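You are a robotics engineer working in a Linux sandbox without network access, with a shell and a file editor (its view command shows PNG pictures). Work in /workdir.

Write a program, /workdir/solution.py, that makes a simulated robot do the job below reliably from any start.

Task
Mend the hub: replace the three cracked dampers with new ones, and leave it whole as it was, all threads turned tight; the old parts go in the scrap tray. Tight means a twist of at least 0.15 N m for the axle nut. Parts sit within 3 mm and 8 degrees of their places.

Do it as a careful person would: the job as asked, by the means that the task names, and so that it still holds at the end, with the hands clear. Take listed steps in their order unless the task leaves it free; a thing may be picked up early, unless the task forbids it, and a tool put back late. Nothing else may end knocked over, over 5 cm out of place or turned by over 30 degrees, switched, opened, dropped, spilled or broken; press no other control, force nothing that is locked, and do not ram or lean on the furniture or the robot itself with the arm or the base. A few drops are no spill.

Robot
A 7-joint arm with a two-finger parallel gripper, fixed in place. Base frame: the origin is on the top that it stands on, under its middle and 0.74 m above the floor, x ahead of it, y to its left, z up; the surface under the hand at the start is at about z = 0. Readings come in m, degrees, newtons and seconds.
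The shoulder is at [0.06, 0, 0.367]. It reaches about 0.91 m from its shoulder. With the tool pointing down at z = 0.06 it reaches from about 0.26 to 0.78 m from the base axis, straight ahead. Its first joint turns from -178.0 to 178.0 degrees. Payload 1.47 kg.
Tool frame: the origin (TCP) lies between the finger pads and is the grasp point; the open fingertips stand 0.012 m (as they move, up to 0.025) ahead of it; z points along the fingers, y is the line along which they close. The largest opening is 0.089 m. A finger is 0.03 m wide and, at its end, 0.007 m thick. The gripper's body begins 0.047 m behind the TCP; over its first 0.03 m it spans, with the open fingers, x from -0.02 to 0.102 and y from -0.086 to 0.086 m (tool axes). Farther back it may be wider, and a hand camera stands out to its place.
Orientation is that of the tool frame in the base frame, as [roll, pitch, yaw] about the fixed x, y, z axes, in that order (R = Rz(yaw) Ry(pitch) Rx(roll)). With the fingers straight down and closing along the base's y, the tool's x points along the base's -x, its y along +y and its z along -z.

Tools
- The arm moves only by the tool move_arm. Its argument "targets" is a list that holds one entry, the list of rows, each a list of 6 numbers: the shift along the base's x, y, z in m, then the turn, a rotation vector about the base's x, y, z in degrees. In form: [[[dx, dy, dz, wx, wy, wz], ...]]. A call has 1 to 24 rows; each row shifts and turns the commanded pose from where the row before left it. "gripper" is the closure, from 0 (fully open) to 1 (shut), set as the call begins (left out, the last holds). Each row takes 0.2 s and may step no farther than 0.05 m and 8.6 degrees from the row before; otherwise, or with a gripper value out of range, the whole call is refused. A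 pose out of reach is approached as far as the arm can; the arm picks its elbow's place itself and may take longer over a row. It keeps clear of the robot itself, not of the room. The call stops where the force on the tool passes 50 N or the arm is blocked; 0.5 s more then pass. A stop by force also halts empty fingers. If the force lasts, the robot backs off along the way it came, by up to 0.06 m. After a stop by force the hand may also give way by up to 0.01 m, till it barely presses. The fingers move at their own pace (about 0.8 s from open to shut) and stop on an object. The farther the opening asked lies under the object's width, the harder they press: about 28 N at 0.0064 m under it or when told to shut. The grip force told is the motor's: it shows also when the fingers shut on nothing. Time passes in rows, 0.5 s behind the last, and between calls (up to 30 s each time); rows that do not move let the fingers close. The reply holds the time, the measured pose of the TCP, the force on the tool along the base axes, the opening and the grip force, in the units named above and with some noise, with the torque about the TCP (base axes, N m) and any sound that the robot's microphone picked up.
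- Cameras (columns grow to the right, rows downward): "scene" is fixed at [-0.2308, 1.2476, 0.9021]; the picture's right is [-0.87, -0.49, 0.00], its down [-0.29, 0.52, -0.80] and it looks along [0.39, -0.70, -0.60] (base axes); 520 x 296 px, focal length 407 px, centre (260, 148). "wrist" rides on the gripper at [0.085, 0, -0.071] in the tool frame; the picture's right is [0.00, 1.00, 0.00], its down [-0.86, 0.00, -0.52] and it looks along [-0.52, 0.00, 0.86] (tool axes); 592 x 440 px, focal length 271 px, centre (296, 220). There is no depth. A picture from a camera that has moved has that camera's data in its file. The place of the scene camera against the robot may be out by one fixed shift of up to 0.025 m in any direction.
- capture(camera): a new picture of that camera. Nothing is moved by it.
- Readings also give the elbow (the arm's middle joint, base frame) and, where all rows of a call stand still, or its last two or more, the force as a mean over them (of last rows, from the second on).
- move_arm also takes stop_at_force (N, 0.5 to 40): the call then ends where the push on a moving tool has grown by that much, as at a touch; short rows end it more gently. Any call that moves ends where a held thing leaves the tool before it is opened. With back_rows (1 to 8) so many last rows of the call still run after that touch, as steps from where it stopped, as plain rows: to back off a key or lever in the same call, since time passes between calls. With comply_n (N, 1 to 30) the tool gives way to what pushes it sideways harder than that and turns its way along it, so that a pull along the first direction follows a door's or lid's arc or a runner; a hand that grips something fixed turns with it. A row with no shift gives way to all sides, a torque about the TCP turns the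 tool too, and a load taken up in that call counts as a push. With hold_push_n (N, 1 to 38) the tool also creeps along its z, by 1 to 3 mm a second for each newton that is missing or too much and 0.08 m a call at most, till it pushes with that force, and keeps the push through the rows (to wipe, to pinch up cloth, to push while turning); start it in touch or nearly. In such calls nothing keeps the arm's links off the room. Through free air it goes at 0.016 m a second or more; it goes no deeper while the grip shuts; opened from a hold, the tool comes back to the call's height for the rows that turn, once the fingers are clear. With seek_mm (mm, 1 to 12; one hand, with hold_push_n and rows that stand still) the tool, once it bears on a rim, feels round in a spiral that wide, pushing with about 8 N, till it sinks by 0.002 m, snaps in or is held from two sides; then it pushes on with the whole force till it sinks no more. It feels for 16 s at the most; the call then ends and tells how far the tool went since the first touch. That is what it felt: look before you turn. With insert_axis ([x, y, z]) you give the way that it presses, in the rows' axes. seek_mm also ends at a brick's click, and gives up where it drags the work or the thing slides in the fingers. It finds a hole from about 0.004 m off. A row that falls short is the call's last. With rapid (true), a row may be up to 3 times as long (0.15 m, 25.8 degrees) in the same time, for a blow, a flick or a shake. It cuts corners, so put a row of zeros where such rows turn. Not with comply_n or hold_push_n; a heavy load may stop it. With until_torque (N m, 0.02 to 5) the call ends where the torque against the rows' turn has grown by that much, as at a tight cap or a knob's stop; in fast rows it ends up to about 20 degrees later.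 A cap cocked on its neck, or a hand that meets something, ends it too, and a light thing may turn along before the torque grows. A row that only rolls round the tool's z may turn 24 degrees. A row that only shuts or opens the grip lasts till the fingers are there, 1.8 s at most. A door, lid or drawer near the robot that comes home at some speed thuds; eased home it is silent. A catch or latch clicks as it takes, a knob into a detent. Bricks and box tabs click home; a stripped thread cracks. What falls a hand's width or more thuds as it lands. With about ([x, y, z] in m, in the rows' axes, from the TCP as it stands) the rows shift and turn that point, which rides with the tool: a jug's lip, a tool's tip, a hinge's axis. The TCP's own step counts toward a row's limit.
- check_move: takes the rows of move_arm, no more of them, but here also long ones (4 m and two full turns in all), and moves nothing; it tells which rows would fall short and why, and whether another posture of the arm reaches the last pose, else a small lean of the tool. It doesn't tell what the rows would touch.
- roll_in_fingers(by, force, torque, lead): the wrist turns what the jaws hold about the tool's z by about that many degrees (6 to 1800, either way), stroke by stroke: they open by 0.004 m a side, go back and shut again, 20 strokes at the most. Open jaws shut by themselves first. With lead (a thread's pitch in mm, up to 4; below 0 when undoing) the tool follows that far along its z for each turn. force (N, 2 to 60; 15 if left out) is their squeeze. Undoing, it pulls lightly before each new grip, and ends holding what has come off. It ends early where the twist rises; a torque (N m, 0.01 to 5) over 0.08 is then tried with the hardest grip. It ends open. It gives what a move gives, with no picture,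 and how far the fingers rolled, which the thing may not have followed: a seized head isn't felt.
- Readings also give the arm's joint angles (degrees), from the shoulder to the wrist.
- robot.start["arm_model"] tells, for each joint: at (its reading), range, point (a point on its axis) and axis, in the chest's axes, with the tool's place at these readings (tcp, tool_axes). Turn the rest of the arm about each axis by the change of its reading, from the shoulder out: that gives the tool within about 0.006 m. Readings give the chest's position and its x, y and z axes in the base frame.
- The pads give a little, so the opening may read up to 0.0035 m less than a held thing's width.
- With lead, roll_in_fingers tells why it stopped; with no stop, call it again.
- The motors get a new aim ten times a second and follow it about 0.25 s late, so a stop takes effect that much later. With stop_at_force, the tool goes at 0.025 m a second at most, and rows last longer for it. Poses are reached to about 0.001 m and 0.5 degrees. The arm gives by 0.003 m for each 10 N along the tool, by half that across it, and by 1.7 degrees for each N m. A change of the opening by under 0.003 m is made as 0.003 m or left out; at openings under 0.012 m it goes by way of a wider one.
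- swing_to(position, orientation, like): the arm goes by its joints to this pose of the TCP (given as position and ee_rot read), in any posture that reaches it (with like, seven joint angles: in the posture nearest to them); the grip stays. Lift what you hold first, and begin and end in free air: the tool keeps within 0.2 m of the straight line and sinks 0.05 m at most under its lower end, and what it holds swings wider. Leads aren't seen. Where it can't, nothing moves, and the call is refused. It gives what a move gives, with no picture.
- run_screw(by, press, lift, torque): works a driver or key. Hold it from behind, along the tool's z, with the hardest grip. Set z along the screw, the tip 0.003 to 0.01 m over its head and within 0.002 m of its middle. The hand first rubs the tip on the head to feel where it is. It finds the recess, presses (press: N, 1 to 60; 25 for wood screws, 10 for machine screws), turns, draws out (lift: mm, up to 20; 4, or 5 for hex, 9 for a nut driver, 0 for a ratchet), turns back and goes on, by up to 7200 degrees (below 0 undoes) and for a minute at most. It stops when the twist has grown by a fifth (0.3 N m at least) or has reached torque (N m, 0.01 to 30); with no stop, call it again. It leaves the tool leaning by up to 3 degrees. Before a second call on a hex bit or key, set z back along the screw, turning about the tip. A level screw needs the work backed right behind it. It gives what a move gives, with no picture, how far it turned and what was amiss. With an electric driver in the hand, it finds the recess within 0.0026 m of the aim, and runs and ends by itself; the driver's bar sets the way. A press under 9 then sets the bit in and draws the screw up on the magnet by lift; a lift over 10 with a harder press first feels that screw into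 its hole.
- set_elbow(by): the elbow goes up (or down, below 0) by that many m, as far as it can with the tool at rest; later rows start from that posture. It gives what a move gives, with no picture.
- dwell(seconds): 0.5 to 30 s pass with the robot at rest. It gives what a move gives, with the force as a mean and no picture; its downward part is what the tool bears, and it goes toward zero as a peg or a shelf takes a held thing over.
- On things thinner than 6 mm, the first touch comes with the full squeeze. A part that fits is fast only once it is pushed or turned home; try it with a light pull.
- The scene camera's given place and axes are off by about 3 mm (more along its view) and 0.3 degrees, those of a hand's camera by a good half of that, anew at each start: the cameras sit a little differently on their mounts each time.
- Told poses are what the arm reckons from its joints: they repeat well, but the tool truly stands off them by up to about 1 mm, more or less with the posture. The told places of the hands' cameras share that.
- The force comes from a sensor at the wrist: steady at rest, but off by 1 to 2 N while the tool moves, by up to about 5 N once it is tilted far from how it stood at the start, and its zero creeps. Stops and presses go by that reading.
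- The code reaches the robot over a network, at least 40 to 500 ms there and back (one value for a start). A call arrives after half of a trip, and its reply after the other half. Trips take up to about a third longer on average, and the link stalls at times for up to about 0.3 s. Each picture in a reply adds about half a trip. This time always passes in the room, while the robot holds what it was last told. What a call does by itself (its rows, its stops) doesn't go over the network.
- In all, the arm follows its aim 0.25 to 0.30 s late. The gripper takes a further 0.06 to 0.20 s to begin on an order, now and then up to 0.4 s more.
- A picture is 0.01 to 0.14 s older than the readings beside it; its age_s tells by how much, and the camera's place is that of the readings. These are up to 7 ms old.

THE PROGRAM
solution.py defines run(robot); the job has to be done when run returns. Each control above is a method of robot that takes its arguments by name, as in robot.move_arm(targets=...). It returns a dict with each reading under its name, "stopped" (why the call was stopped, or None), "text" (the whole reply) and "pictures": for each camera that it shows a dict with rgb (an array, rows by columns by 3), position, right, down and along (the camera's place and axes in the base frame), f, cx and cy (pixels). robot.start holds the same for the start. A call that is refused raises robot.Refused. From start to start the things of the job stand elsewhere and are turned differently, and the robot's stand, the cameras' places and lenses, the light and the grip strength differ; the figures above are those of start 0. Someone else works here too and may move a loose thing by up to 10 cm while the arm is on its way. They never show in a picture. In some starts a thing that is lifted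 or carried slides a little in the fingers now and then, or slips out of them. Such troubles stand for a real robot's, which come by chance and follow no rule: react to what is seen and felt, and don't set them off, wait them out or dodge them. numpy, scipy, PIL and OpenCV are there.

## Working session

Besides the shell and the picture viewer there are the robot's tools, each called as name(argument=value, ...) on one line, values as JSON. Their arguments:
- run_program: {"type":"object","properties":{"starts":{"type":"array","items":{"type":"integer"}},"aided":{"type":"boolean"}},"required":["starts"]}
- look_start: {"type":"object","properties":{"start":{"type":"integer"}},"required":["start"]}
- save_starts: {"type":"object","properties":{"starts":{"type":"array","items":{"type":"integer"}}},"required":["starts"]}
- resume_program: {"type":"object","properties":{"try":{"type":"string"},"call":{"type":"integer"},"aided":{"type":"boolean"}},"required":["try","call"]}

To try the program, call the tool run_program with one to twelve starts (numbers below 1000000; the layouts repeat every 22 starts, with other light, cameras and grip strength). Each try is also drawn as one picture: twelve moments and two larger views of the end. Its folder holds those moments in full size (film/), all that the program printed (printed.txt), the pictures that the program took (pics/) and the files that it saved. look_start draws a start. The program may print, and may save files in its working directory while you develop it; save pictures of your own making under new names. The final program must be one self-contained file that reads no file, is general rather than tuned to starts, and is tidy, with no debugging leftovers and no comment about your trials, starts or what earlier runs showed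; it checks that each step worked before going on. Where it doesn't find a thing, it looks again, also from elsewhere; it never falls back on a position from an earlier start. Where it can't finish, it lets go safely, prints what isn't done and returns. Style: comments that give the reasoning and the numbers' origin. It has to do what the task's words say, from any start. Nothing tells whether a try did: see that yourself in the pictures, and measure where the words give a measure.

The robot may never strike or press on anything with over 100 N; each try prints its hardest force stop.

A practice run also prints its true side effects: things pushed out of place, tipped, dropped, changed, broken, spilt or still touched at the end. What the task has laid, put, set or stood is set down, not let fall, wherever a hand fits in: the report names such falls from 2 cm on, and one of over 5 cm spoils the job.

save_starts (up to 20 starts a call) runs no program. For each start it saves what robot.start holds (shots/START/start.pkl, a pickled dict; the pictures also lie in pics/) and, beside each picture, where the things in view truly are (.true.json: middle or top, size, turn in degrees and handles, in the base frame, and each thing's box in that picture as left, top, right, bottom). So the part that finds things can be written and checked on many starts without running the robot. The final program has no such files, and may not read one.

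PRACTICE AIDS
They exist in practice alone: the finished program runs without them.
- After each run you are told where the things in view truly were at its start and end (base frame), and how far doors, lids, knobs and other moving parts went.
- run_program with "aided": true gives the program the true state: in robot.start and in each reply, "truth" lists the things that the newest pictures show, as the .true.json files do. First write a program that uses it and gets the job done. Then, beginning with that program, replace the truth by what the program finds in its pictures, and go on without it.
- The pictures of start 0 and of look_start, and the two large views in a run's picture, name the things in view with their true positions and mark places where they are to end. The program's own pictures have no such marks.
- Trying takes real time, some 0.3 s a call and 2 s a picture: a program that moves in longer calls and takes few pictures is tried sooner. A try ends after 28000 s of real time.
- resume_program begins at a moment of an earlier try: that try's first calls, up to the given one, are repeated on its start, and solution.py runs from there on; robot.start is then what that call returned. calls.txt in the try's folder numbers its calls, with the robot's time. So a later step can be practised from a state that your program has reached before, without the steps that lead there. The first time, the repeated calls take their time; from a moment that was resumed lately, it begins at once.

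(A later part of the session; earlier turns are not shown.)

```bash
cd /workdir; cat src/10_vision.py src/20_fit.py
```

```text
import contextlib
import copy
import functools
import time

import cv2
import numpy as np
from scipy.spatial.transform import Rotation

UP = np.array([0.0, 0.0, 1.0])


def unit(vectors):
    return np.asarray(vectors) / np.linalg.norm(vectors, axis=-1, keepdims=True)


def turn(axis, degrees):
    """The matrix of a turn about an axis."""
    return cv2.Rodrigues(unit(axis) * np.radians(degrees))[0]


def rotation_vector(matrix):
    """Axis times angle (degrees) of a turn."""
    return Rotation.from_matrix(matrix).as_rotvec(degrees=True)


def level(degrees):
    """The level unit vector with this heading."""
    return np.array([np.cos(np.radians(degrees)), np.sin(np.radians(degrees)), 0.0])


def heading_of(vector):
    return np.degrees(np.arctan2(vector[1], vector[0]))


def angle_between(a, b):
    return np.degrees(np.arccos(np.clip(unit(a) @ unit(b), -1, 1)))


def swing_between(a, b):
    """The least turn that takes direction a to b."""
    axis = np.cross(a, b)
    return turn(axis if np.linalg.norm(axis) > 1e-9 else [1, 0, 0], angle_between(a, b))


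def wrap(degrees, period=360.0):
    return (degrees + period / 2) % period - period / 2


def ticks(half, step):
    """Steps both ways from 0, up to `half`."""
    count = int(half / step + 1e-6)
    return step * np.arange(-count, count + 1)


def square(centre, half, step):
    """A level grid of points round a centre."""
    return centre + np.array([(x, y, 0) for x in ticks(half, step) for y in ticks(half, step)])


class Pose:
    """A frame: its origin p and its axes, the columns of R."""

    def __init__(self, p=(0, 0, 0), R=np.eye(3)):
        self.p, self.R = np.array(p, float), np.array(R, float)

    @staticmethod
    def upright(p, yaw):
        return Pose(p, turn(UP, yaw))

    def __matmul__(self, other):
        if isinstance(other, Pose):
            return Pose(self.p + self.R @ other.p, self.R @ other.R)
        return np.asarray(other) @ self.R.T + self.p

    def inverse(self):
        return Pose(-self.R.T @ self.p, self.R.T)

    def shifted(self, shift):
        return Pose(self.p + shift, self.R)

    def nudged(self, step):
        """Moved by a shift (m) and a rotation vector (radians) about its own origin."""
        return Pose(self.p + step[:3], cv2.Rodrigues(np.asarray(step[3:], float))[0] @ self.R)

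    @property
    def yaw(self):
        return heading_of(self.R[:, 0])

    @property
    def tilt(self):
        return angle_between(self.R[:, 2], UP)


def ring(radius, corners=32, at=(0, 0), phase=0.0):
    """A regular polygon, anticlockwise."""
    angles = np.radians(phase) + np.arange(corners) * 2 * np.pi / corners
    return np.asarray(at) + radius * np.c_[np.cos(angles), np.sin(angles)]


class Shape:
    """A solid made of upright prisms, with points along its edges to be looked for in pictures.

    A prism is (outline, bottom, top, edges); one that tapers has two outlines. An anticlockwise
    outline adds matter, a clockwise one cuts a hole. `edges` names those that show: t(op),
    b(ottom), s(ides), and the l(ower) or u(pper) rim of a taper where it joins an upright wall.
    `colour` is given where the whole solid has one that can be told from the rest.
    Of a `matt` solid only the edges on its outline show.
    """

    CELL = 0.00025

    def __init__(self, prisms, colour=None, spacing=0.0015, matt=False):
        self.colour, self.solids = colour, []
        self.radius = max(np.abs(outline).max() for outline, *_ in prisms) + 0.001
        # For the test of sight the solid is a grid of columns, each with a bottom and a top.
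        n = int(2 * self.radius / self.CELL) + 1
        self.bottoms, self.tops = np.full((n, n), 1.0), np.full((n, n), -1.0)
        rows = []
        for outline, z0, z1, edges in prisms:
            outlines = outline if np.ndim(outline) == 3 else (outline, outline)
            low, high = (np.c_[o, np.full(len(o), z)] for o, z in zip(outlines, (z0, z1)))
            rows += self._edge_rows(low, high, edges, spacing)
            cells = [np.round((o + self.radius) / self.CELL * 16).astype(np.int32) for o in outlines]
            mask = np.minimum(*[cv2.fillPoly(np.zeros((n, n), np.uint8), [c], 1, shift=4) for c in cells])
            if cv2.contourArea(cells[0], True) > 0:
                self.solids.append((low, high))
                mask = cv2.erode(mask, np.ones((3, 3))) > 0
                self.bottoms[mask] = np.minimum(self.bottoms[mask], z0)
                self.tops[mask] = np.maximum(self.tops[mask], z1)
            else:
                mask = cv2.dilate(mask, np.ones((3, 3))) > 0
                self.tops[mask] = np.minimum(self.tops[mask], z0)
        self.corners = np.vstack([rim for solid in self.solids for rim in solid])
        self.points, self.tangents, self.faces_a, self.faces_b = (np.array(column) for column in zip(*rows))
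        self.faint = matt | ((self.faces_a * self.faces_b).sum(1) > 0.95)

    @staticmethod
    def _edge_rows(low, high, edges, spacing):
        """For points along the edges: place, direction, and the normals of the two faces that meet there."""
        sides = np.roll(low, -1, 0) - low
        walls, faces = unit(np.cross(sides, UP)), unit(np.cross(sides, high - low))
        for i in range(len(low)):
            for name, a, b, other in (('t', high[i - 1], high[i], UP), ('b', low[i - 1], low[i], -UP),
                                      ('u', high[i - 1], high[i], walls[i - 1]), ('l', low[i - 1], low[i], walls[i - 1]),
                                      ('s', low[i], high[i], faces[i])):
                if name in edges:
                    n = max(1, int(np.linalg.norm(b - a) / spacing))
                    yield from ((a + (b - a) * (k + 0.5) / n, unit(b - a), faces[i - 1], other) for k in range(n))

    def hides(self, points, eye):
        """Whether the solid lies between each point and the eye (all in its own frame)."""
        march = points[:, None] + unit(eye - points)[:, None] * np.arange(0.001, 2.5 * self.radius, 0.001)[:, None]
        cells = np.clip(np.round((march[..., :2] + self.radius) / self.CELL).astype(int), 0, len(self.tops) - 1)
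        column = cells[..., 1], cells[..., 0]
        return ((march[..., 2] > self.bottoms[column] + 1e-4) & (march[..., 2] < self.tops[column] - 1e-4)).any(1)

    def edges_seen(self, eye):
        """Indices of the edge points that show from the eye, and which of them are on the outline."""
        rays = eye - self.points
        a, b = (rays * self.faces_a).sum(1) > 0, (rays * self.faces_b).sum(1) > 0
        index = np.flatnonzero(np.where(self.faint, a != b, a | b))
        index = index[~self.hides(self.points[index], eye)]
        return index, (a != b)[index]


# The wrist camera in the tool's frame, as told (x right, y down, z along).
CAMERA = Pose([0.085, 0, -0.071], turn([0, 1, 0], -31.15) @ turn(UP, 90))


class View:
    """A picture of the wrist camera. `mount` is how the camera truly sits against its told pose."""

    def __init__(self, picture, mount=Pose()):
        self.rgb = np.ascontiguousarray(picture['rgb'])
        self.told = Pose(picture['position'], np.array([picture[k] for k in ('right', 'down', 'along')]).T)
        self.camera, self.tool = self.told @ mount, self.told @ CAMERA.inverse()
        self.f = picture['f']
        # Pixel indices count from the middle of the first pixel, the camera's data from its edge.
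        self.centre = np.array([picture['cx'], picture['cy']]) - 0.5
        self.usable = np.ones(self.rgb.shape[:2], np.uint8)
        self.usable[:3] = self.usable[-3:] = self.usable[:, :3] = self.usable[:, -3:] = 0
        self.smoothed = cv2.GaussianBlur(self.rgb.astype(np.float32), (0, 0), 0.6)

    def project(self, points):
        local = (np.asarray(points) - self.camera.p) @ self.camera.R
        return self.centre + self.f * local[..., :2] / np.maximum(local[..., 2:], 1e-3)

    def at_height(self, pixels, z):
        """Where the rays through these pixels meet the height z."""
        flat = (np.asarray(pixels, float) - self.centre) / self.f
        rays = np.concatenate([flat, np.ones_like(flat[..., :1])], -1) @ self.camera.R.T
        return self.camera.p + rays * (z - self.camera.p[2]) / np.minimum(rays[..., 2:], -1e-3)

    @staticmethod
    def sample(image, pixels):
        """The image at these pixels, 0 outside it."""
        flat = np.clip(pixels, -9, 9999).reshape(-1, 2).astype(np.float32)
        width = 1024
        padded = np.zeros((-(-max(len(flat), 1) // width) * width, 2), np.float32)
        padded[:len(flat)] = flat
        values = cv2.remap(image, padded.reshape(-1, width, 2), None, cv2.INTER_LINEAR)
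        return values.reshape(-1, *image.shape[2:])[:len(flat)].reshape(pixels.shape[:-1] + image.shape[2:])

    def edge_points(self, shape, pose):
        """The shape's visible edge points (own frame), their normals in the picture, and which are on its outline."""
        index, outline = shape.edges_seen(pose.inverse() @ self.camera.p)
        points = shape.points[index]
        pixels = self.project(pose @ points)
        along = self.project(pose @ (points + 1e-4 * shape.tangents[index])) - pixels
        length = np.linalg.norm(along, axis=1)
        # An edge seen end on has no direction worth following.
        keep = (self.sample(self.usable, pixels) > 0) & (length > 0.25 * np.percentile(np.r_[length, 0], 90))
        return points[keep], along[keep, ::-1] * [1, -1] / length[keep, None], outline[keep]

    def find_edges(self, shape, pose, reach):
        """Look across each visible edge of the shape, up to `reach` pixels, for a step in colour.

        Gives what edge_points gives, with the steps' offsets and their sharpness (0 to 1) put in.
        """
        points, normals, outline = self.edge_points(shape, pose)
        pixels, along = self.project(pose @ points), normals[:, ::-1] * [-1, 1]
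        steps = np.arange(-reach - 1, reach + 1.01, 0.5)
        lines = pixels[:, None] + normals[:, None] * steps[:, None]
        colours = sum(self.sample(self.smoothed, lines + k * along[:, None]) for k in (-1, 0, 1)) / 3
        # Contrast is taken against the brightness at hand, so that steps between dark faces count too.
        slope = np.linalg.norm(colours[:, 2:] - colours[:, :-2], axis=2)
        gain = 1 / (20 + np.linalg.norm(colours[:, 1:-1], axis=2))
        peaks = (slope[:, 1:-1] >= slope[:, :-2]) & (slope[:, 1:-1] > slope[:, 2:])
        contrast = (slope * gain)[:, 1:-1]
        sharp = peaks * contrast ** 2 / (contrast ** 2 + 0.08 ** 2)
        best = np.argmax(sharp * np.exp(-0.5 * (steps[2:-2] / reach) ** 2), axis=1)
        row = np.arange(len(best))
        a, b, c = (slope[row, best + k] for k in range(3))
        offsets = steps[2:-2][best] + 0.25 * np.clip((a - c) / np.minimum(a - 2 * b + c, -1e-6), -1, 1)
        return points, normals, offsets, sharp[row, best], outline


def fit(shape, pose, views, slack, reaches=(6, 4, 3, 2, 2, 1.5), axes=np.eye(3), mount_slack=None):
    """Move the shape till its edges lie on those in the views.

    `slack` is how far the pose may be out, as standard deviations along and about the `axes` (m,
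    degrees; 0 holds it fast). With `mount_slack` the camera's seat on its mount is fitted too.
    Gives the pose, the share of edge points that were found within a pixel, and the seat.
    """
    scale = np.r_[slack, np.zeros(6) if mount_slack is None else mount_slack] * np.tile([1] * 3 + [np.pi / 180] * 3, 2)
    free = np.flatnonzero(scale)
    x = np.zeros(12)

    def placed(x):
        if mount_slack is not None:
            for view in views:
                view.camera = view.told @ Pose().nudged((x * scale)[6:])
        return pose.nudged(((x * scale)[:6].reshape(2, 3) @ axes.T).ravel())

    def across(x, found):
        now = placed(x)
        return np.concatenate([(v.project(now @ f[0]) * f[1]).sum(1) for v, f in zip(views, found)])

    for reach in reaches:
        now = placed(x)
        found = [view.find_edges(shape, now, reach) for view in views]
        base = across(x, found)
        if len(base) < 12:
            break
        offsets, sharp = (np.concatenate([f[k] for f in found]) for k in (2, 3))
        slopes = np.stack([(across(x + 1e-3 * np.eye(12)[k], found) - base) / 1e-3 for k in free], 1)
        # Neighbouring edge points err alike: a view counts as 30 readings, each good to 0.3 pixels.
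        worth = 30 * len(views) / len(base) / 0.3 ** 2
        step = np.zeros(len(free))
        for width in (reach, reach / 2, reach / 3, reach / 3):
            weights = worth * sharp / (1 + ((offsets - slopes @ step) / width) ** 2) ** 2
            step = np.linalg.solve(slopes.T @ (slopes * weights[:, None]) + np.eye(len(free)),
                                   slopes.T @ (weights * offsets) - x[free])
        x[free] += step
    now = placed(x)
    return now, match(shape, now, views), Pose().nudged((x * scale)[6:])


def match(shape, pose, views):
    """How well the views bear the pose out, 0 to 1. Outlines count thrice: inner edges may be faint."""
    scores = []
    for view in views:
        _, _, offsets, sharp, outline = view.find_edges(shape, pose, 2)
        if len(offsets) >= 12:
            scores.append(np.average(sharp * np.exp(-0.5 * (offsets / 0.8) ** 2), weights=1 + 2 * outline))
    return float(np.mean(scores)) if scores else 0.0
```

```bash
cd /workdir; cat src/30_things.py
```

```text
# ---------------------------------------------------------------------------------------------
# The things. Sizes are in m, measured in close pictures. A part's origin is under its middle.

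POCKET_RADIUS, POCKET_FLOOR, HUB_TOP, DAMPER_TOP = 0.0367, 0.046, 0.060, 0.070
SPROCKET_SEAT, SPACER_SEAT, NUT_SEAT, AXLE_TOP = 0.056, 0.098, 0.114, 0.131
BOLT_RADIUS, BOLT_TOP = 0.052, 0.0297
BOARD_TOP, TRAY_FLOOR, TRAY_RIM = 0.009, 0.004, 0.035

# A damper is two lobes, bevelled round both faces, and a web that joins them at the back. Its x
# runs out of the mouth of the slot between them, which in the hub is away from the axle.
LOBE = np.array([(-0.0140, -0.0051), (-0.0140, -0.0125), (0.0075, -0.0271), (0.0130, -0.0161), (0.0140, -0.0051)])
LOBE_FACE = np.array([(-0.0128, -0.0062), (-0.0128, -0.0118), (0.0070, -0.0252), (0.0117, -0.0157), (0.0127, -0.0062)])
WEB = np.array([(-0.0136, -0.005), (-0.0097, -0.005), (-0.0097, 0.005), (-0.0136, 0.005)])
NUT_PRISMS = [(ring(0.0125, 24), 0, 0.002, 'b'), (ring(0.011, 6), 0.002, 0.013, 'ts')]
SPACER_PRISMS = [(ring(0.0108, 28), 0, 0.016, 'tbs'), (ring(0.0071, 24)[::-1], 0, 0.016, 'tb')]
# The sprocket's origin is under its lugs. Plate, holes in it, bolt heads, boss, the bearing's seal.
SPROCKET_PRISMS = ([(ring(0.070), 0.019, 0.0238, ''), (ring(0.046, 48)[::-1], 0.019, 0.024, 'tb')]
                   + [(ring(0.006, 12, 0.062 * level(a)[:2])[::-1], 0.019, 0.024, 'tb') for a in range(30, 360, 60)]
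                   + [(ring(0.006, 6, BOLT_RADIUS * level(a)[:2], a), 0.024, BOLT_TOP, 't') for a in range(0, 360, 60)]
                   + [(ring(0.020), 0, 0.041, ''), (ring(0.017), 0.041, 0.042, 't')])
AXLE_PRISM = (ring(0.006, 16), HUB_TOP, AXLE_TOP, '')


def raised(prisms, height):
    return [(outline, z0 + height, z1 + height, edges) for outline, z0, z1, edges in prisms]


# The hub's origin is on the bench under the axle, its x toward a pocket.
CLOSED_HUB = Shape(raised(SPROCKET_PRISMS, SPROCKET_SEAT) + [(ring(0.012), SPACER_SEAT, 0.127, ''), AXLE_PRISM],
                   spacing=0.002)


def block(low, high, rounding=0.0, R=np.eye(3)):
    """An obstacle: a box between two corners (in the axes R), with its upright edges rounded."""
    return Pose(R @ np.add(low, high) / 2, R), np.subtract(high, low) / 2, rounding


def post(radius, bottom, top, at=(0, 0, 0)):
    return block(np.add(at, (-radius, -radius, bottom)), np.add(at, (radius, radius, top)), radius)


class Kind:
    """What a part looks like, how it can lie and how the jaws can take it.

    shape, fitted_shape, held_shape: what shows of it when it lies loose, in its place, and in the jaws.
    colour, areas: the patches (m^2) that give it away from afar. `sure`: the least rating that it gets close by.
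    period: the turn about z after which it is the same; `two_sided` if also when turned over.
    downs: the directions (own frame) that can point down at rest, each with how often the part
        must be set down and taken anew from there till it is upright.
    holds: for each pair of faces or edges that can be pinched, their middle, the closing
        direction, the width, and two vectors from the middle to the sides of the patch touched.
    headings, tips: the grasps that can seat it take the first hold from straight above, with the
        tool's x at one of these headings and the fingertips this high over the part's bottom.
    """

    def __init__(self, name, shape, fitted_shape, blocks, colour, areas, sure, period, two_sided, downs, holds,
                 headings, tips, held_shape=None):
        self.name, self.shape, self.fitted_shape, self.blocks = name, shape, fitted_shape, blocks
        self.colour, self.areas, self.sure, self.period, self.two_sided = colour, areas, sure, period, two_sided
        self.holds, self.headings, self.tips, self.width = holds, headings, tips, holds[0][2]
        self.held_shape = held_shape or shape
        self.low, self.high = shape.corners.min(0), shape.corners.max(0)
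        self.middle = (self.low + self.high) / 2
        # All parts are their own mirror images in y.
        self.rests = [(turn(UP, yaw) @ (unit(down) * [1, y, z]), regrips)
                      for z in ((1, -1) if two_sided else (1,)) for down, regrips in downs
                      for y in (1, -1) for yaw in range(0, 360, period)]

    def bottom(self, pose):
        return (pose @ self.shape.corners)[:, 2].min()

    def turned_over(self, pose):
        return pose @ Pose(2 * self.middle * UP, np.diag([1, -1, -1]))

    def laid(self, R, place, floor):
        """The pose with these axes that has the middle over `place` and the lowest point on the floor."""
        middle = R @ self.middle
        return Pose([place[0] - middle[0], place[1] - middle[1], floor - self.bottom(Pose(R=R))], R)

    def attitudes(self, place):
        """All ways to stand or lean with the middle at a place, in steps of 15 degrees."""
        return [Pose(place, turn(level(side), tilt) @ turn(UP, yaw)) @ Pose(-self.middle)
                for tilt in range(0, 91 if self.two_sided else 181, 15)
                for side in np.linspace(0, 360, max(1, round(24 * np.sin(np.radians(tilt)))), endpoint=False)
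                for yaw in range(0, self.period, 15)]

    def nearest_rest(self, R):
        """Let go with these axes: the turn by which it falls over, and the regrips that it then needs."""
        down, regrips = self.rests[np.argmin(np.round([down @ R[2] for down, _ in self.rests], 6))]
        return swing_between(R @ down, -UP), regrips


def damper_shape(colour, sunk=0.0, squeeze=1.0):
    """What shows of a damper that is `sunk` so deep in a pocket, or squeezed to this share of its width."""
    prisms = [(WEB, sunk, 0.0237, 't' if sunk else 'tb')]
    for side in (1, -1):
        lobe, face = (outline[::side] * [1, side * squeeze] for outline in (LOBE, LOBE_FACE))
        prisms += [(lobe, sunk or 0.0017, 0.0219, 's'), ((lobe, face), 0.0219, 0.0237, 'lt')]
        prisms += [] if sunk else [((face, lobe), 0, 0.0017, 'bu')]
    return Shape(prisms, colour, matt=True)


def damper_kind(name, colour, sure):
    # It lies flat, on its mouth, on its back or on a flank; the jaws take its tips, mouth and back, or its faces.
    # In a pocket its upper 0.01 stands out, and the fingertips stay 0.0017 over the hub.
    return Kind(name, damper_shape(colour), damper_shape(colour, sunk=HUB_TOP - POCKET_FLOOR),
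                [block((-0.014, -0.027, 0), (0.014, 0.027, 0.024), 0.008)],
                colour, areas=(4e-4, 6e-3), sure=sure, period=360, two_sided=True,
                downs=[(-UP, 0), ((1, 0, 0), 1), ((-1, 0, 0), 1), ((-0.557, 0.830, 0), 2)],
                holds=[((0.0075, 0, 0.012), (0, 1, 0), 0.053, (0.012 * UP, 0 * UP)),
                       ((0, 0, 0.012), (1, 0, 0), 0.0275, (0.012 * UP, (0, 0.008, 0))),
                       ((0, 0, 0.012), (0, 0, 1), 0.024, ((0.011, 0, 0), (0, 0.015, 0)))],
                headings=[0, 180], tips=0.0157, held_shape=damper_shape(colour, squeeze=0.97))


NEW_DAMPER, OLD_DAMPER = damper_kind('new damper', 'black', 0.45), damper_kind('cracked damper', 'brown', 0.33)
NUT = Kind('axle nut', Shape(NUT_PRISMS + [(ring(0.0064, 24)[::-1], 0, 0.013, 'tb')], 'gold'), Shape(NUT_PRISMS, 'gold'),
           [post(0.0125, 0, 0.013)], 'gold', areas=(8e-5, 1.2e-3), sure=0.25, period=60, two_sided=False,
           downs=[(-UP, 0), ((0, 0.99, 0.26), 1), (UP, 2)],
           holds=[((0, 0, 0.0075), level(a), 0.019, (0.0055 * UP, 0.005 * level(a + 90))) for a in (90, 30, 150)]
           + [((0, 0, 0.006), level(a), 0.024, (0.006 * UP, 0 * UP)) for a in (0, 60, 120)],
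           headings=range(0, 360, 60), tips=0.0045)
SPACER = Kind('spacer', Shape(SPACER_PRISMS, 'grey'), Shape(SPACER_PRISMS[:1] + [(ring(0.006, 16), 0.016, 0.033, '')]),
              [post(0.011, 0, 0.016)], 'grey', areas=(8e-5, 1.2e-3), sure=0.3, period=15, two_sided=True,
              downs=[(-UP, 0), ((1, 0, 0), 1)],
              holds=[((0, 0, 0.008), level(a), 0.022, (0.008 * UP, 0 * UP)) for a in range(90, 270, 15)]
              + [((0, 0, 0.008), UP, 0.016, (0.009 * level(0), 0.009 * level(90)))],
              headings=range(0, 360, 15), tips=0.003, held_shape=Shape(SPACER_PRISMS))
SPROCKET = Kind('sprocket', *[Shape(SPROCKET_PRISMS, spacing=0.002)] * 2,
                [post(0.075, 0, 0.024), post(0.021, 0, 0.042)]
                + [post(0.006, 0.024, BOLT_TOP, BOLT_RADIUS * level(a)) for a in range(0, 360, 60)],
                'warm', areas=(2e-5, 3e-4), sure=0.45, period=120, two_sided=False, downs=[(-UP, 0)],
                holds=[((0, 0, 0.034), (0, 1, 0), 0.0415, (0.006 * UP, 0 * UP))], headings=range(0, 360, 15), tips=0.028)


# ---------------------------------------------------------------------------------------------
# The hand, as boxes in the tool's frame.

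def fingertip(opening):
    """How far the fingertips stand ahead of the TCP: they swing forward on links as they close."""
    return float(np.interp(opening, [0, 0.018, 0.036, 0.053, 0.071, 0.089], [0.0243, 0.025, 0.0242, 0.0223, 0.0183, 0.0122]))


def box_corners(low, high):
    return np.array([(x, y, z) for x in (low[0], high[0]) for y in (low[1], high[1]) for z in (low[2], high[2])])


def finger_boxes(opening):
    """Pad, knuckle and links of both fingers, each as two opposite corners."""
    gap, tip = opening / 2, fingertip(opening)
    parts = [(0.015, gap, gap + 0.010, tip - 0.030, tip), (0.016, gap + 0.002, gap + 0.022, tip - 0.060, tip - 0.030),
             (0.020, gap - 0.002, max(gap + 0.042, 0.06), -0.085, tip - 0.052)]
    return [((-x, side * y0, z0), (x, side * y1, z1)) for x, y0, y1, z0, z1 in parts for side in (-1, 1)]


def blank_out(view, points, margin):
    """Mark as unusable what a convex thing with these corners covers, and `margin` pixels round it."""
    hull = cv2.convexHull(np.clip(view.project(points), -3000, 3000).round().astype(np.int32))
    cv2.fillConvexPoly(view.usable, hull, 0)
    cv2.polylines(view.usable, [hull], True, 0, 2 * margin + 1)


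def blank_out_hand(view, opening, margin):
    for low, high in finger_boxes(opening):
        blank_out(view, view.tool @ box_corners(low, high), margin)
    view.usable[-45:] = 0  # the gripper's body


# ---------------------------------------------------------------------------------------------
# Finding things.

def colour_mask(view, name):
    """The usable pixels of a colour. The bands are wide, as the light and the colour cast vary."""
    hue, sat, val = cv2.split(cv2.cvtColor(view.smoothed / 255, cv2.COLOR_RGB2HSV))
    # Where the picture is overexposed, colours fade toward cyan, yellow and white.
    burnt = val > 0.97
    pale = burnt & (sat < 0.3)
    blue = (hue > 172) & (hue < 220) & (sat > np.where(burnt, 0.09, 0.13)) & (val > 0.15)
    # The bench fills much of every picture and gives the level of the light.
    val = val / (np.percentile(val[blue], 60) if blue.sum() > 2000 else 0.58) * 0.58
    masks = {
        'blue': lambda: blue & (val > 0.2),
        'red': lambda: ((hue < 14) | (hue > 345)) & (sat > 0.35) & (val > 0.25),
        'wood': lambda: (hue > 20) & np.where(pale, (hue < 66) & (sat > 0.02), (hue < 46) & (sat > 0.2) & (sat < 0.62) & (val > 0.42)),
        'white': lambda: np.where(burnt, sat < 0.04, (sat < 0.14) & (val > 0.58)),
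        'gold': lambda: (hue > 33) & (hue < 70) & (val > 0.12) & (sat > np.interp(hue, [38, 46], [0.58, 0.2])) & ~pale,
        'warm': lambda: view.smoothed[..., :2].min(2) - view.smoothed[..., 2] > 18,
        'black': lambda: (val < 0.25) & ((sat < 0.3) | (val < 0.15)),
        'brown': lambda: (hue > 12) & (hue < 38) & (sat > 0.3) & (val > 0.12) & (val < 0.62),
        'grey': lambda: (sat < 0.16) & (val > 0.25),
    }
    return masks[name]() & (view.usable > 0)


def blobs(view, colour, height, areas):
    """Patches of a colour whose area (m^2, seen face on at this height) is within bounds.

    Gives each one's place at that height and the share of bench, board or tray round it, which
    tells a loose part from a drawing on the leaflet.
    """
    ground = colour_mask(view, 'blue') | colour_mask(view, 'wood') | colour_mask(view, 'red')
    count, labels, stats, centres = cv2.connectedComponentsWithStats(colour_mask(view, colour).astype(np.uint8))
    found = []
    for i in np.flatnonzero(stats[1:, 4] >= 4) + 1:
        place = view.at_height(centres[i], height)
        ray = place - view.camera.p
        depth = ray @ view.camera.R[:, 2]
        area = stats[i, 4] * (depth / view.f) ** 2 * depth / np.linalg.norm(ray)
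        if areas[0] < area < areas[1] and depth < 1.2:
            x, y, w, h = stats[i, :4]
            window = np.s_[max(y - 8, 0):y + h + 8, max(x - 8, 0):x + w + 8]
            patch = (labels[window] == i).astype(np.uint8)
            band = cv2.dilate(patch, np.ones((13, 13))) > cv2.dilate(patch, np.ones((5, 5)))
            found.append((place, ground[window][band].mean()))
    return found


def find_bolt_circle(view, height):
    """Poses of the sprocket (yaw to within 60 degrees) that put its bolts on gold spots, best first."""
    spots = np.array([place for place, _ in blobs(view, SPROCKET.colour, height + BOLT_TOP - 0.001, SPROCKET.areas)])
    found = []
    for a in spots:
        for b in spots:
            if abs(np.linalg.norm(b - a) - BOLT_RADIUS) < 0.007:
                centre = a + turn(UP, 60) @ (b - a)
                bolts = centre + np.array([turn(UP, k) @ (a - centre) for k in range(0, 360, 60)])
                gaps = np.linalg.norm(bolts[:, None] - spots, axis=2)
                hit = gaps.min(1) < 0.007
                if hit.sum() >= 4:
                    seen = spots[gaps.argmin(1)[hit]]
                    centre = centre + (seen - bolts[hit]).mean(0)
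                    yaw = np.degrees(np.angle(np.sum(((seen - centre) @ [1, 1j, 0]) ** 6))) / 6
                    found.append((hit.sum(), Pose.upright([centre[0], centre[1], height], yaw)))
    return [pose for _, pose in sorted(found, key=lambda f: -f[0])]


def rectangle(half_x, half_y, z, n=5):
    """Points round a level rectangle."""
    corners = np.array([(-half_x, -half_y, z), (half_x, -half_y, z), (half_x, half_y, z), (-half_x, half_y, z)])
    return np.vstack([np.linspace(a, b, n, endpoint=False) for a, b in zip(corners, np.roll(corners, -1, 0))])


def locate(views, colour, inside, outside, period, near, within):
    """Find a big thing of one colour by trying all places and yaws, coarsely at first.

    `inside` are points on it (own frame), `outside` points on the bench just beside it.
    Gives the pose and a score, which is near 2 where all the points are seen and agree.
    """
    maps = []
    for view in views:
        own, bench = (colour_mask(view, name).astype(np.float32) for name in (colour, 'blue'))
        maps.append(cv2.GaussianBlur(np.dstack([own - bench, bench - own, view.usable.astype(np.float32)]), (0, 0), 1.5))

    def scores(places, yaw):
        total = 0
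        for k, points in enumerate((inside, outside)):
            points = places[:, None] + points @ turn(UP, yaw).T
            seen = sum(view.sample(image, view.project(points)) for view, image in zip(views, maps))
            total = total + (seen[..., k] / np.maximum(seen[..., 2], 1)).mean(1)
        return total

    def best(places, yaws):
        table = np.array([scores(places, yaw) for yaw in yaws])
        i, j = np.unravel_index(table.argmax(), table.shape)
        return table[i, j], places[j], yaws[i]

    starts = sorted((best(square(near, within, 0.025), [yaw]) for yaw in np.arange(0, period, 10)), key=lambda s: -s[0])
    results = []
    for score, place, yaw in starts[:4]:
        for step in (0.012, 0.006, 0.003, 0.0015):
            score, place, yaw = best(square(place, 3 * step, step), yaw + np.arange(-2, 3) * step * 300)
        results.append((score, place, yaw))
    score, place, yaw = max(results, key=lambda s: s[0])
    return Pose.upright(place, yaw), score


def find_tray(views, near, within):
    return locate(views, 'red', np.vstack([rectangle(0.094, 0.074, TRAY_RIM), rectangle(0.05, 0.04, TRAY_FLOOR, 2)]),
                  rectangle(0.108, 0.088, TRAY_RIM), 180, near, within)


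def find_board(views, near, within):
    return locate(views, 'wood', np.vstack([rectangle(0.104, 0.104, BOARD_TOP), rectangle(0.05, 0.05, BOARD_TOP, 2)]),
                  rectangle(0.117, 0.117, BOARD_TOP), 90, near, within)


# The leaflet is a sheet 0.42 wide and 0.305 long that leans back by 30 degrees. Its origin is
# the middle of its lower edge, with y pointing back.
LEAFLET_SLOPE = np.array([0, 0.5, 0.866])


def find_leaflet(views, near, within):
    def on_sheet(across, up):
        return [np.array([x, 0, 0]) + s * LEAFLET_SLOPE for x in across for s in up]

    inside = on_sheet(np.linspace(-0.2, 0.2, 9), [0.008, 0.295]) + on_sheet([-0.203, 0.203], np.linspace(0.03, 0.25, 6))
    outside = [(x, -0.008, 0) for x in np.linspace(-0.2, 0.2, 9)] + on_sheet([-0.222, 0.222], [0.0, 0.02, 0.04])
    return locate(views, 'white', np.array(inside), np.array(outside), 360, near, within)


def silhouette(view, shape, pose):
    mask = np.zeros(view.usable.shape, np.uint8)
    for solid in shape.solids:
        low, high = (np.round(view.project(pose @ rim) * 16).astype(np.int32) for rim in solid)
        for face in [high, *np.stack([low, np.roll(low, -1, 0), np.roll(high, -1, 0), high], 1)]:
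            cv2.fillPoly(mask, [face], 1, shift=4)
    return mask


def overlap(shape, pose, views):
    """How well the part's colour fills its silhouette and stays within it, 0 to 1."""
    shares = []
    for view in views:
        body = silhouette(view, shape, pose) & view.usable
        colour = colour_mask(view, shape.colour)
        if body.any():
            core, wide = (op(body, np.ones((3, 3))) > 0 for op in (cv2.erode, cv2.dilate))
            spill = colour & ~wide & (cv2.dilate(body, np.ones((15, 15))) > 0)
            if shape.colour == 'grey':
                # Bare steel mirrors what is round it, and may lie on steel: it is enough if a quarter is grey.
                shares.append(min(1, 4 * (colour & core).sum() / (core.sum() + 1)) ** 2)
            else:
                shares.append((colour & core).sum() / (core.sum() + spill.sum() + 1))
    return float(np.mean(shares)) if shares else 0.0


def rate(shape, pose, views):
    """How sure it is that the shape lies so, 0 to 1."""
    return match(shape, pose, views) * (np.sqrt(overlap(shape, pose, views)) if shape.colour else 1)


def edge_maps(view, blur):
    """For twelve directions in the picture, how much of an edge across each lies within `blur` pixels."""
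    dx, dy = (cv2.Sobel(view.smoothed, cv2.CV_32F, *order) / 8 for order in ((1, 0), (0, 1)))
    gain = view.usable / (20 + np.linalg.norm(view.smoothed, axis=2))
    for angle in np.arange(12) * np.pi / 12:
        along, across = (np.linalg.norm(dx * np.cos(a) + dy * np.sin(a), axis=2) * gain for a in (angle, angle + np.pi / 2))
        contrast = np.maximum(along - 1.5 * across, 0)
        sharp = contrast ** 2 / (contrast ** 2 + 0.05 ** 2)
        yield cv2.GaussianBlur(cv2.dilate(sharp, np.ones((2 * blur,) * 2)), (0, 0), blur)


def best_fit(shape, poses, views, within, slack, axes=np.eye(3), rise=0.0, blur=1):
    """The best fit, and its rating, from any of these poses shifted by up to `within` aside and `rise` up or down.

    Each pose is first shifted to where its edges lie best on like edges in the views; the best 20 are then fitted.
    """
    middle = np.mean([pose @ shape.corners.mean(0) for pose in poses], axis=0)
    shifts = np.vstack([square(z * UP, within, 0.001 * blur) for z in ticks(rise, 0.001 * blur)])
    scorers = []
    for view in views:
        offsets = np.round(view.project(middle + shifts) - view.project(middle)).astype(int)
        reach = min(np.abs(offsets).max(), 150)
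        scorers.append((view, [np.pad(edges, reach) for edges in edge_maps(view, blur)], 2 * reach + 1,
                        np.clip(offsets, -reach, reach).T + reach))
    ranked = []
    for pose in poses:
        scores = 0
        for view, maps, size, (columns, rows) in scorers:
            points, normals, outline = (column[::blur] for column in view.edge_points(shape, pose))
            bins = np.round(np.arctan2(normals[:, 1], normals[:, 0]) * 12 / np.pi).astype(int) % 12
            weights, total = (1 + 2 * outline).tolist(), np.zeros((size, size), np.float32)
            for (u, v), k, weight in zip(view.project(pose @ points).round().astype(int).tolist(), bins, weights):
                total += weight * maps[k][v:v + size, u:u + size]
            scores = scores + total[rows, columns] / (sum(weights) + 20 / blur)
        ranked.append((scores.max(), pose.shifted(shifts[scores.argmax()])))
    fitted = [fit(shape, pose, views, slack, axes=axes)[0] for _, pose in sorted(ranked, key=lambda r: -r[0])[:20]]
    return max(((pose, rate(shape, pose, views)) for pose in fitted), key=lambda r: r[1])
```

```bash
cd /workdir; cat src/40_room.py src/50_arm.py
```

```text
# ---------------------------------------------------------------------------------------------
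# The room, as far as the arm has to keep clear of it.

SHOULDER = np.array([0.06, 0.0, 0.0])
# The robot's own plate, which overhangs the bench, its column, and the mast behind it.
STAND_BLOCKS = [block((-0.145, -0.125, 0), (0.145, 0.23, 0.102)), block((-0.02, -0.08, 0), (0.14, 0.08, 0.42), 0.08),
                block((-0.14, 0.15, 0), (-0.08, 0.21, 1.2), 0.03)]
HUB_BLOCKS = [post(0.08, 0, 0.008), post(0.066, 0, 0.05), post(0.058, 0, 0.06), post(0.006, 0, AXLE_TOP)]
BOARD_BLOCKS = [block((-0.112, -0.112, 0), (0.112, 0.112, BOARD_TOP))]
TRAY_BLOCKS = ([block((-0.1, -0.08, 0), (0.1, 0.08, TRAY_FLOOR))]
               + [block((x, -0.081, 0), (x + 0.006, 0.081, TRAY_RIM)) for x in (-0.101, 0.095)]
               + [block((-0.101, y, 0), (0.101, y + 0.006, TRAY_RIM)) for y in (-0.081, 0.075)])
LEAFLET_BLOCKS = [block((-0.22, -0.008, 0), (0.22, 0.04, 0.315), R=turn([1, 0, 0], -30)),
                  block((-0.22, 0.12, 0), (0.22, 0.21, 0.265))]
CLOTH_TOP = 0.055


def azimuth(point):
    return heading_of(point - SHOULDER)


def span(points, point):
    """The level distance."""
    return np.linalg.norm((np.asarray(points) - point)[..., :2], axis=-1)


class Thing:
    """Something that takes up room. While it is not `known`, its pose only says where to look first."""

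    def __init__(self, blocks, pose, known=True):
        self.blocks, self.pose, self.known = blocks, pose, known

    def gaps(self, points):
        """The distance from each point to it, below 0 inside."""
        local, gaps = self.pose.inverse() @ points, np.inf
        for frame, half, rounding in self.blocks:
            x, y, z = (np.abs((local - frame.p) @ frame.R) - half + [rounding, rounding, 0]).T
            across = np.hypot(np.maximum(x, 0), np.maximum(y, 0)) + np.minimum(np.maximum(x, y), 0) - rounding
            gaps = np.minimum(gaps, np.hypot(np.maximum(across, 0), np.maximum(z, 0)) + np.minimum(np.maximum(across, z), 0))
        return gaps


class Part(Thing):
    """A thing that is handled. `fitted` tells that it sits in the hub or on its axle."""

    def __init__(self, kind):
        super().__init__(kind.blocks, Pose(), known=False)
        self.kind, self.fitted = kind, False
        self.fallen = False  # it got where it is by slipping out of the jaws
        self.doubts = []  # where it seemed to be since it was last in hand, but could not be made out or taken

    @property
    def middle(self):
        return self.pose @ self.kind.middle

    @property
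    def may_stay(self):
        """What has fallen into its place may lie badly: it is set down anew, unless it cannot be got at."""
        return not self.fallen or len(self.doubts) > 3

    def doubt(self):
        """Have the part looked for anew."""
        self.known = self.fitted = False
        self.doubts.append(self.middle)

    def doubts_at(self, place):
        return sum(span(place, other) < 0.005 for other in self.doubts)


class Room:
    """The things found so far, and maps of the bench in square cells."""

    CELL, CORNER = 0.005, -0.95

    def __init__(self):
        self.stand, self.leaflet = Thing(STAND_BLOCKS, Pose()), Thing(LEAFLET_BLOCKS, Pose(), False)
        self.things = [self.stand, self.leaflet]
        lines = np.arange(self.CORNER, 1.0, self.CELL)
        self.cells = np.dstack([*np.meshgrid(lines, lines), np.zeros((len(lines),) * 2)])
        self.bare = np.zeros(self.cells.shape[:2], bool)
        self.to_cloth = self.to_edge = np.ones(self.bare.shape)

    def add(self, thing):
        self.things.append(thing)
        return thing

    def parts(self):
        """The parts whose places are known."""
        return [thing for thing in self.things if thing.known and isinstance(thing, Part)]

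    def lookup(self, grid, points):
        index = np.clip(np.round((points[..., :2] - self.CORNER) / self.CELL).astype(int), 0, len(grid) - 1)
        return grid[index[..., 1], index[..., 0]]

    def depth_in(self, mask):
        """How far each cell lies inside the mask."""
        return cv2.distanceTransform(mask.astype(np.uint8), cv2.DIST_L2, 5) * self.CELL

    def map_bench(self, views):
        """A cell is bare if any view shows blue there, and under the yellow cloth if all that see it agree."""
        def count(masks, height):
            return sum(v.sample(m.astype(np.float32), v.project(self.cells + height * UP)) > 0.5 for v, m in zip(views, masks))

        blue = (count([colour_mask(v, 'blue') for v in views], 0) > 0) | self.bare
        blue = cv2.morphologyEx(blue.astype(np.uint8), cv2.MORPH_CLOSE, np.ones((3, 3)))
        _, labels, stats, _ = cv2.connectedComponentsWithStats(blue)
        if len(stats) > 1:
            hull = cv2.convexHull(cv2.findNonZero((labels == 1 + stats[1:, 4].argmax()).astype(np.uint8)))
            self.to_edge = self.depth_in(cv2.fillConvexPoly(np.zeros_like(blue), hull, 1))
            self.bare = (blue > 0) & (self.to_edge > 0)
        yellow, seen = count([colour_mask(v, 'gold') for v in views], 0.015), count([v.usable for v in views], 0.015)
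        # Patches under 0.03 m across are the nut and the bolts.
        cloth = cv2.morphologyEx(((yellow > 0) & (yellow >= seen)).astype(np.uint8), cv2.MORPH_OPEN, np.ones((6, 6)))
        self.to_cloth = self.depth_in(cloth == 0)

    def gaps(self, points, without=None):
        """The distance from each point to the nearest thing on the bench."""
        gaps = [thing.gaps(points) for thing in self.things if thing.known and thing is not without]
        return np.min(gaps + [np.ones(len(points))], axis=0)

    def solid(self, points):
        """Which of the points are in the bench or in a thing that is big enough to bear a part."""
        big = [t for t in self.things if t.known and (not isinstance(t, Part) or t.kind is SPROCKET)]
        return np.min([points[:, 2]] + [thing.gaps(points) for thing in big], axis=0) < 1e-6

    def clearance(self, spheres, without=None, floor=0.0, cloth=True):
        """The least gap between these spheres (x, y, z, radius) and anything else."""
        points = spheres[:, :3]
        gaps = np.minimum(self.gaps(points, without), points[:, 2] - floor)
        if cloth:
            gaps = np.minimum(gaps, np.maximum(self.lookup(self.to_cloth, points), points[:, 2] - CLOTH_TOP))
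        return (gaps - spheres[:, 3]).min()

    def meets_wall(self, spheres):
        """Whether any sphere stands out over the bench's edge behind the leaflet, where the wall is."""
        behind = (self.leaflet.pose.inverse() @ spheres[:, :3])[:, 1] > 0.1
        return (behind & (self.lookup(self.to_edge, spheres) <= spheres[:, 3])).any()

    def floor(self, place):
        """The height of what a part at this place would lie on."""
        heights = np.arange(0, 0.1, 0.0005)
        return heights[self.solid(np.array([(place[0], place[1], z) for z in heights]))].max()

    def sighted(self, eye, place, height):
        """Where a part seen toward `place` has its middle, `height` over what bears it; None off the bench."""
        ray = (place - eye) / (eye[2] - place[2])
        points = eye + ray * np.append(np.arange(0, eye[2], 0.002), eye[2])[:, None]
        hit = points[self.solid(points).argmax()]
        aloft = hit[2] > 0.03 and min(thing.gaps(hit[None])[0] for thing in (self.stand, self.leaflet)) < 0.015
        return hit - ray * height if self.lookup(self.to_edge, hit) > 0 and not aloft else None

    def free_places(self, radius, near, shunned):
        """Bare places in easy reach for a part of this radius, each with a cost, best first.

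        Best is close to `near`, with room for the hand, and well off the `shunned` points and the bench's edge.
        The arc round the shoulder that leads there should miss the leaflet, or the part has to be carried high.
        """
        places = self.cells[::3, ::3].reshape(-1, 3)
        places = places[(np.abs(span(places, SHOULDER) - 0.48) < 0.17) & self.lookup(self.bare, places)]
        gaps = [self.gaps(places + z * UP) for z in (0.003, 0.025)] + [self.lookup(self.depth_in(self.bare), places)]
        room = np.min(gaps, axis=0) - radius
        start, ends = ((points - SHOULDER) @ [1, 1j, 0] for points in (near, places))
        arcs = [start * (ends / start) ** share for share in (0.25, 0.5, 0.75, 1)]
        passing = np.min([self.leaflet.gaps(SHOULDER + np.c_[z.real, z.imag, 0 * z.real] + 0.1 * UP) for z in arcs], axis=0)
        costs = (span(places, near) + 4 * np.maximum(0.045 - room, 0) + 3 * np.maximum(0.13 - passing, 0)
                 + 3 * np.maximum(0.14 - self.lookup(self.to_edge, places), 0)
                 + sum(2 * np.maximum(0.145 + radius - span(places, point), 0) for point in shunned))
        return [(costs[i], places[i]) for i in np.argsort(costs) if room[i] > 0.012]


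# ---------------------------------------------------------------------------------------------
# The arm.

FULL_OPENING = 0.089
ROW_GRAIN = np.repeat([0.0001, 0.1], 3)


class Mishap(Exception):
    """A step went wrong; another try may mend it."""


def pointing_down(heading, pitch=0.0):
    """The tool's axes with the camera on this side; `pitch` swings the fingers toward that side."""
    return turn(UP, heading) @ turn([0, 1, 0], -pitch) @ np.diag([1.0, -1.0, -1.0])


def backed_off(tool, distance):
    return tool.shifted(-distance * tool.R[:, 2])


def placed(pose, spheres):
    return np.c_[pose @ spheres[:, :3], spheres[:, 3]]


def filled(low, high, spacing, radius):
    """Spheres all through a box."""
    xs, ys, zs = (np.linspace(a, b, 2 + int(abs(b - a) / spacing)) for a, b in zip(low, high))
    return [(x, y, z, radius) for x in xs for y in ys for z in zs]


@functools.lru_cache
def hand_spheres(opening):
    """The hand in the tool's frame: points on the pads, small spheres on the links, the palm, the body and the camera."""
    rows = []
    for i, corners in enumerate(finger_boxes(opening)):
        # The pads' points are close enough for the tray's wall not to pass between them.
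        rows += filled(*corners, *((0.0055, 0) if i < 2 else (0.025, 0.005)))
    rows += [(0, y, -0.067, 0.02) for y in (-0.02, 0.02)] + [(0, 0, z, 0.048) for z in (-0.12, -0.15, -0.19, -0.24)]
    rows += [(0.083, y, -0.072, 0.026) for y in (-0.025, 0, 0.025)] + [(0.065, 0, -0.11, 0.035)]
    return np.array(rows)


def is_plain(angles):
    """Whether there is such a posture, and its elbow is up: with the elbow far round, the arm is in its own way."""
    return angles is not None and abs(angles[2]) < 50


class Chain:
    """The arm's joints, from the robot's own model of them."""

    def __init__(self, start):
        model, chest = start['arm_model'], np.array(start['chest position'])
        self.zero, self.points = np.array(model['at']), model['point'] + chest
        self.axes = model['axis'] / np.linalg.norm(model['axis'], axis=1)[:, None]
        self.tool = Pose(model['tcp'] + chest, Rotation.from_matrix(np.transpose(model['tool_axes'])).as_matrix())
        # Plans leave each joint 10 degrees, and keep the elbow bent: at 40 degrees it has 0.015 m to give.
        self.limits = (np.array(model['range']) + [10, -10]).T
        self.limits[0, 3] = 40

    def forward(self, angles):
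        """The tool's pose, and a point on and the direction of each joint's axis."""
        R, shift, points, axes = np.eye(3), np.zeros(3), [], []
        for point, axis, angle in zip(self.points, self.axes, np.radians(angles - self.zero)):
            points.append(R @ point + shift)
            axes.append(R @ axis)
            R = R @ cv2.Rodrigues(axis * angle)[0]
            shift = points[-1] - R @ point
        return Pose(shift, R) @ self.tool, np.array(points), np.array(axes)

    def solve(self, pose, seed=None):
        """Joint angles for a tool pose, or None. Without a seed: the plain posture, elbow up."""
        if seed is None:
            toward = azimuth(backed_off(pose, 0.2).p)
            seed = [toward, 20, 0, 110, 0, 50, wrap(toward - pose.yaw)]
        angles = np.clip(seed, *self.limits)
        for _ in range(30):
            tool, points, axes = self.forward(angles)
            # A radian counts as 0.3 m.
            error = np.r_[pose.p - tool.p, 0.3 * cv2.Rodrigues(pose.R @ tool.R.T)[0].ravel()]
            if np.linalg.norm(error) < 3e-4:
                return angles
            slopes = np.vstack([np.cross(axes, tool.p - points).T, 0.3 * axes.T])
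            for _ in range(2):
                step = np.degrees(slopes.T @ np.linalg.solve(slopes @ slopes.T + 1e-4 * np.eye(6), error))
                slopes[:, np.where(step > 0, angles >= self.limits[1], angles <= self.limits[0])] = 0
            angles = np.clip(angles + step / max(1, np.abs(step).max() / 25), *self.limits)
        return None

    def spheres(self, angles, hand):
        """The hand, the forearm, and the elbow's motor, which stands out to the right, at these angles."""
        tool, points, axes = self.forward(angles)
        arm = np.vstack([np.linspace(points[5], points[3], 6), points[3] - 0.06 * axes[3]])
        return np.vstack([placed(tool, hand), np.c_[arm, np.full(7, 0.06)]])


class Arm:
    """The robot's calls. `pose` is the measured pose; `aim` the commanded one, from which the rows count."""

    def __init__(self, robot):
        self.robot, self.chain = robot, Chain(robot.start)
        self.width = 0.0  # of what the jaws hold
        self.note(robot.start, None)

    def note(self, reply, aim):
        self.reply, self.opening, self.joints = reply, reply['grip_width'], np.array(reply['joint angles'])
        self.pose = Pose(reply['position'], Rotation.from_euler('xyz', reply['ee_rot'], degrees=True).as_matrix())
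        # The robot drops an aim that it cannot get to, and takes up the measured pose.
        self.aim = aim if aim and np.linalg.norm(aim.p - self.pose.p) < 0.006 else self.pose
        if self.width and (self.opening < max(self.width - 0.006, 0.014) or reply['finger_force'] < 5):
            self.width = 0.0
            raise Mishap('the part slipped')

    def step(self, shift=(0, 0, 0), rotation=(0, 0, 0), pace=0.04, turn_pace=8.0, **options):
        """Move by a shift and a turn, so far a row at the most. Tells whether the move was stopped."""
        count = max(1, int(np.ceil(max(np.linalg.norm(shift) / pace, np.linalg.norm(rotation) / turn_pace) - 1e-6)))
        # The robot rounds each row, so the way is marked out on its grain: then the errors do not add up.
        marks = np.round(np.linspace(0, np.r_[shift, rotation], count + 1) / ROW_GRAIN) * ROW_GRAIN
        for done in range(0, count, 24):
            rows = np.diff(marks[done:done + 25], axis=0).round(4)
            reply = self.robot.move_arm(targets=[rows.tolist()], **options)
            way = rows.sum(0) * np.repeat([1, np.pi / 180], 3)
            if not reply['stopped']:
                self.note(reply, self.aim.nudged(way))
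                continue
            # After a touch the aim lies on the rows' line, as far along as the tool got.
            share = (reply['position'] - self.aim.p) @ way[:3] / max(way[:3] @ way[:3], 1e-9)
            self.note(reply, self.aim.nudged(share * way) if 'stop_at_force' in options else None)
            return True
        return False

    def toward(self, goal, pace=0.04, **options):
        return self.step(goal.p - self.aim.p, rotation_vector(goal.R @ self.aim.R.T), pace, **options)

    def glide(self, goal, pace=0.04, **options):
        """Go straight to a pose that is expected to be free."""
        if self.toward(goal, pace, **options) or np.linalg.norm(goal.p - self.pose.p) > 0.006:
            raise Mishap('the hand was held up on its way')

    def swing_once(self, goal, angles):
        """Go to a pose by the joints. Tells whether the robot found a way."""
        orientation = Rotation.from_matrix(goal.R).as_euler('xyz', degrees=True)
        try:
            reply = self.robot.swing_to(position=goal.p.tolist(), orientation=orientation.tolist(), like=angles.tolist())
        except self.robot.Refused:
            return False
        self.note(reply, goal)
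        if reply['stopped']:
            raise Mishap('the arm was held up on its way')
        return True

    def swing(self, goal, angles):
        """Swing at one go if the robot will. Between unlike postures it takes only stages, kept from sagging."""
        def goes_part_way(share):
            posture = self.joints + share * (angles - self.joints)
            stage = self.chain.forward(posture)[0]
            stage.p[2] = max(stage.p[2], self.aim.p[2], goal.p[2])
            posture = self.chain.solve(stage, posture)
            return posture is not None and self.swing_once(stage, posture)

        for _ in range(8):
            if self.swing_once(goal, angles):
                return True
            if not any(map(goes_part_way, (0.5, 0.3, 0.15))):
                break
        return False

    def open(self, opening):
        self.width = 0.0
        self.step(gripper=max(0.0, 1 - opening / FULL_OPENING))

    def shut(self):
        """Shut the jaws; gives the width of what they hold, 0 if nothing or just the axle (0.012; parts are 0.016 up)."""
        self.step(gripper=1.0)
        self.width = self.opening if self.opening > 0.014 else 0.0
        return self.width

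    def load(self):
        """The upward force on the tool, as a mean at rest."""
        self.note(self.robot.dwell(seconds=0.5), self.aim)
        return self.reply['mean force'][2]

    def picture(self):
        # A picture is up to 0.14 s older than the pose that is told with it: let the arm come to rest.
        time.sleep(0.3)
        return self.robot.capture(camera='wrist')['pictures']['wrist']
```

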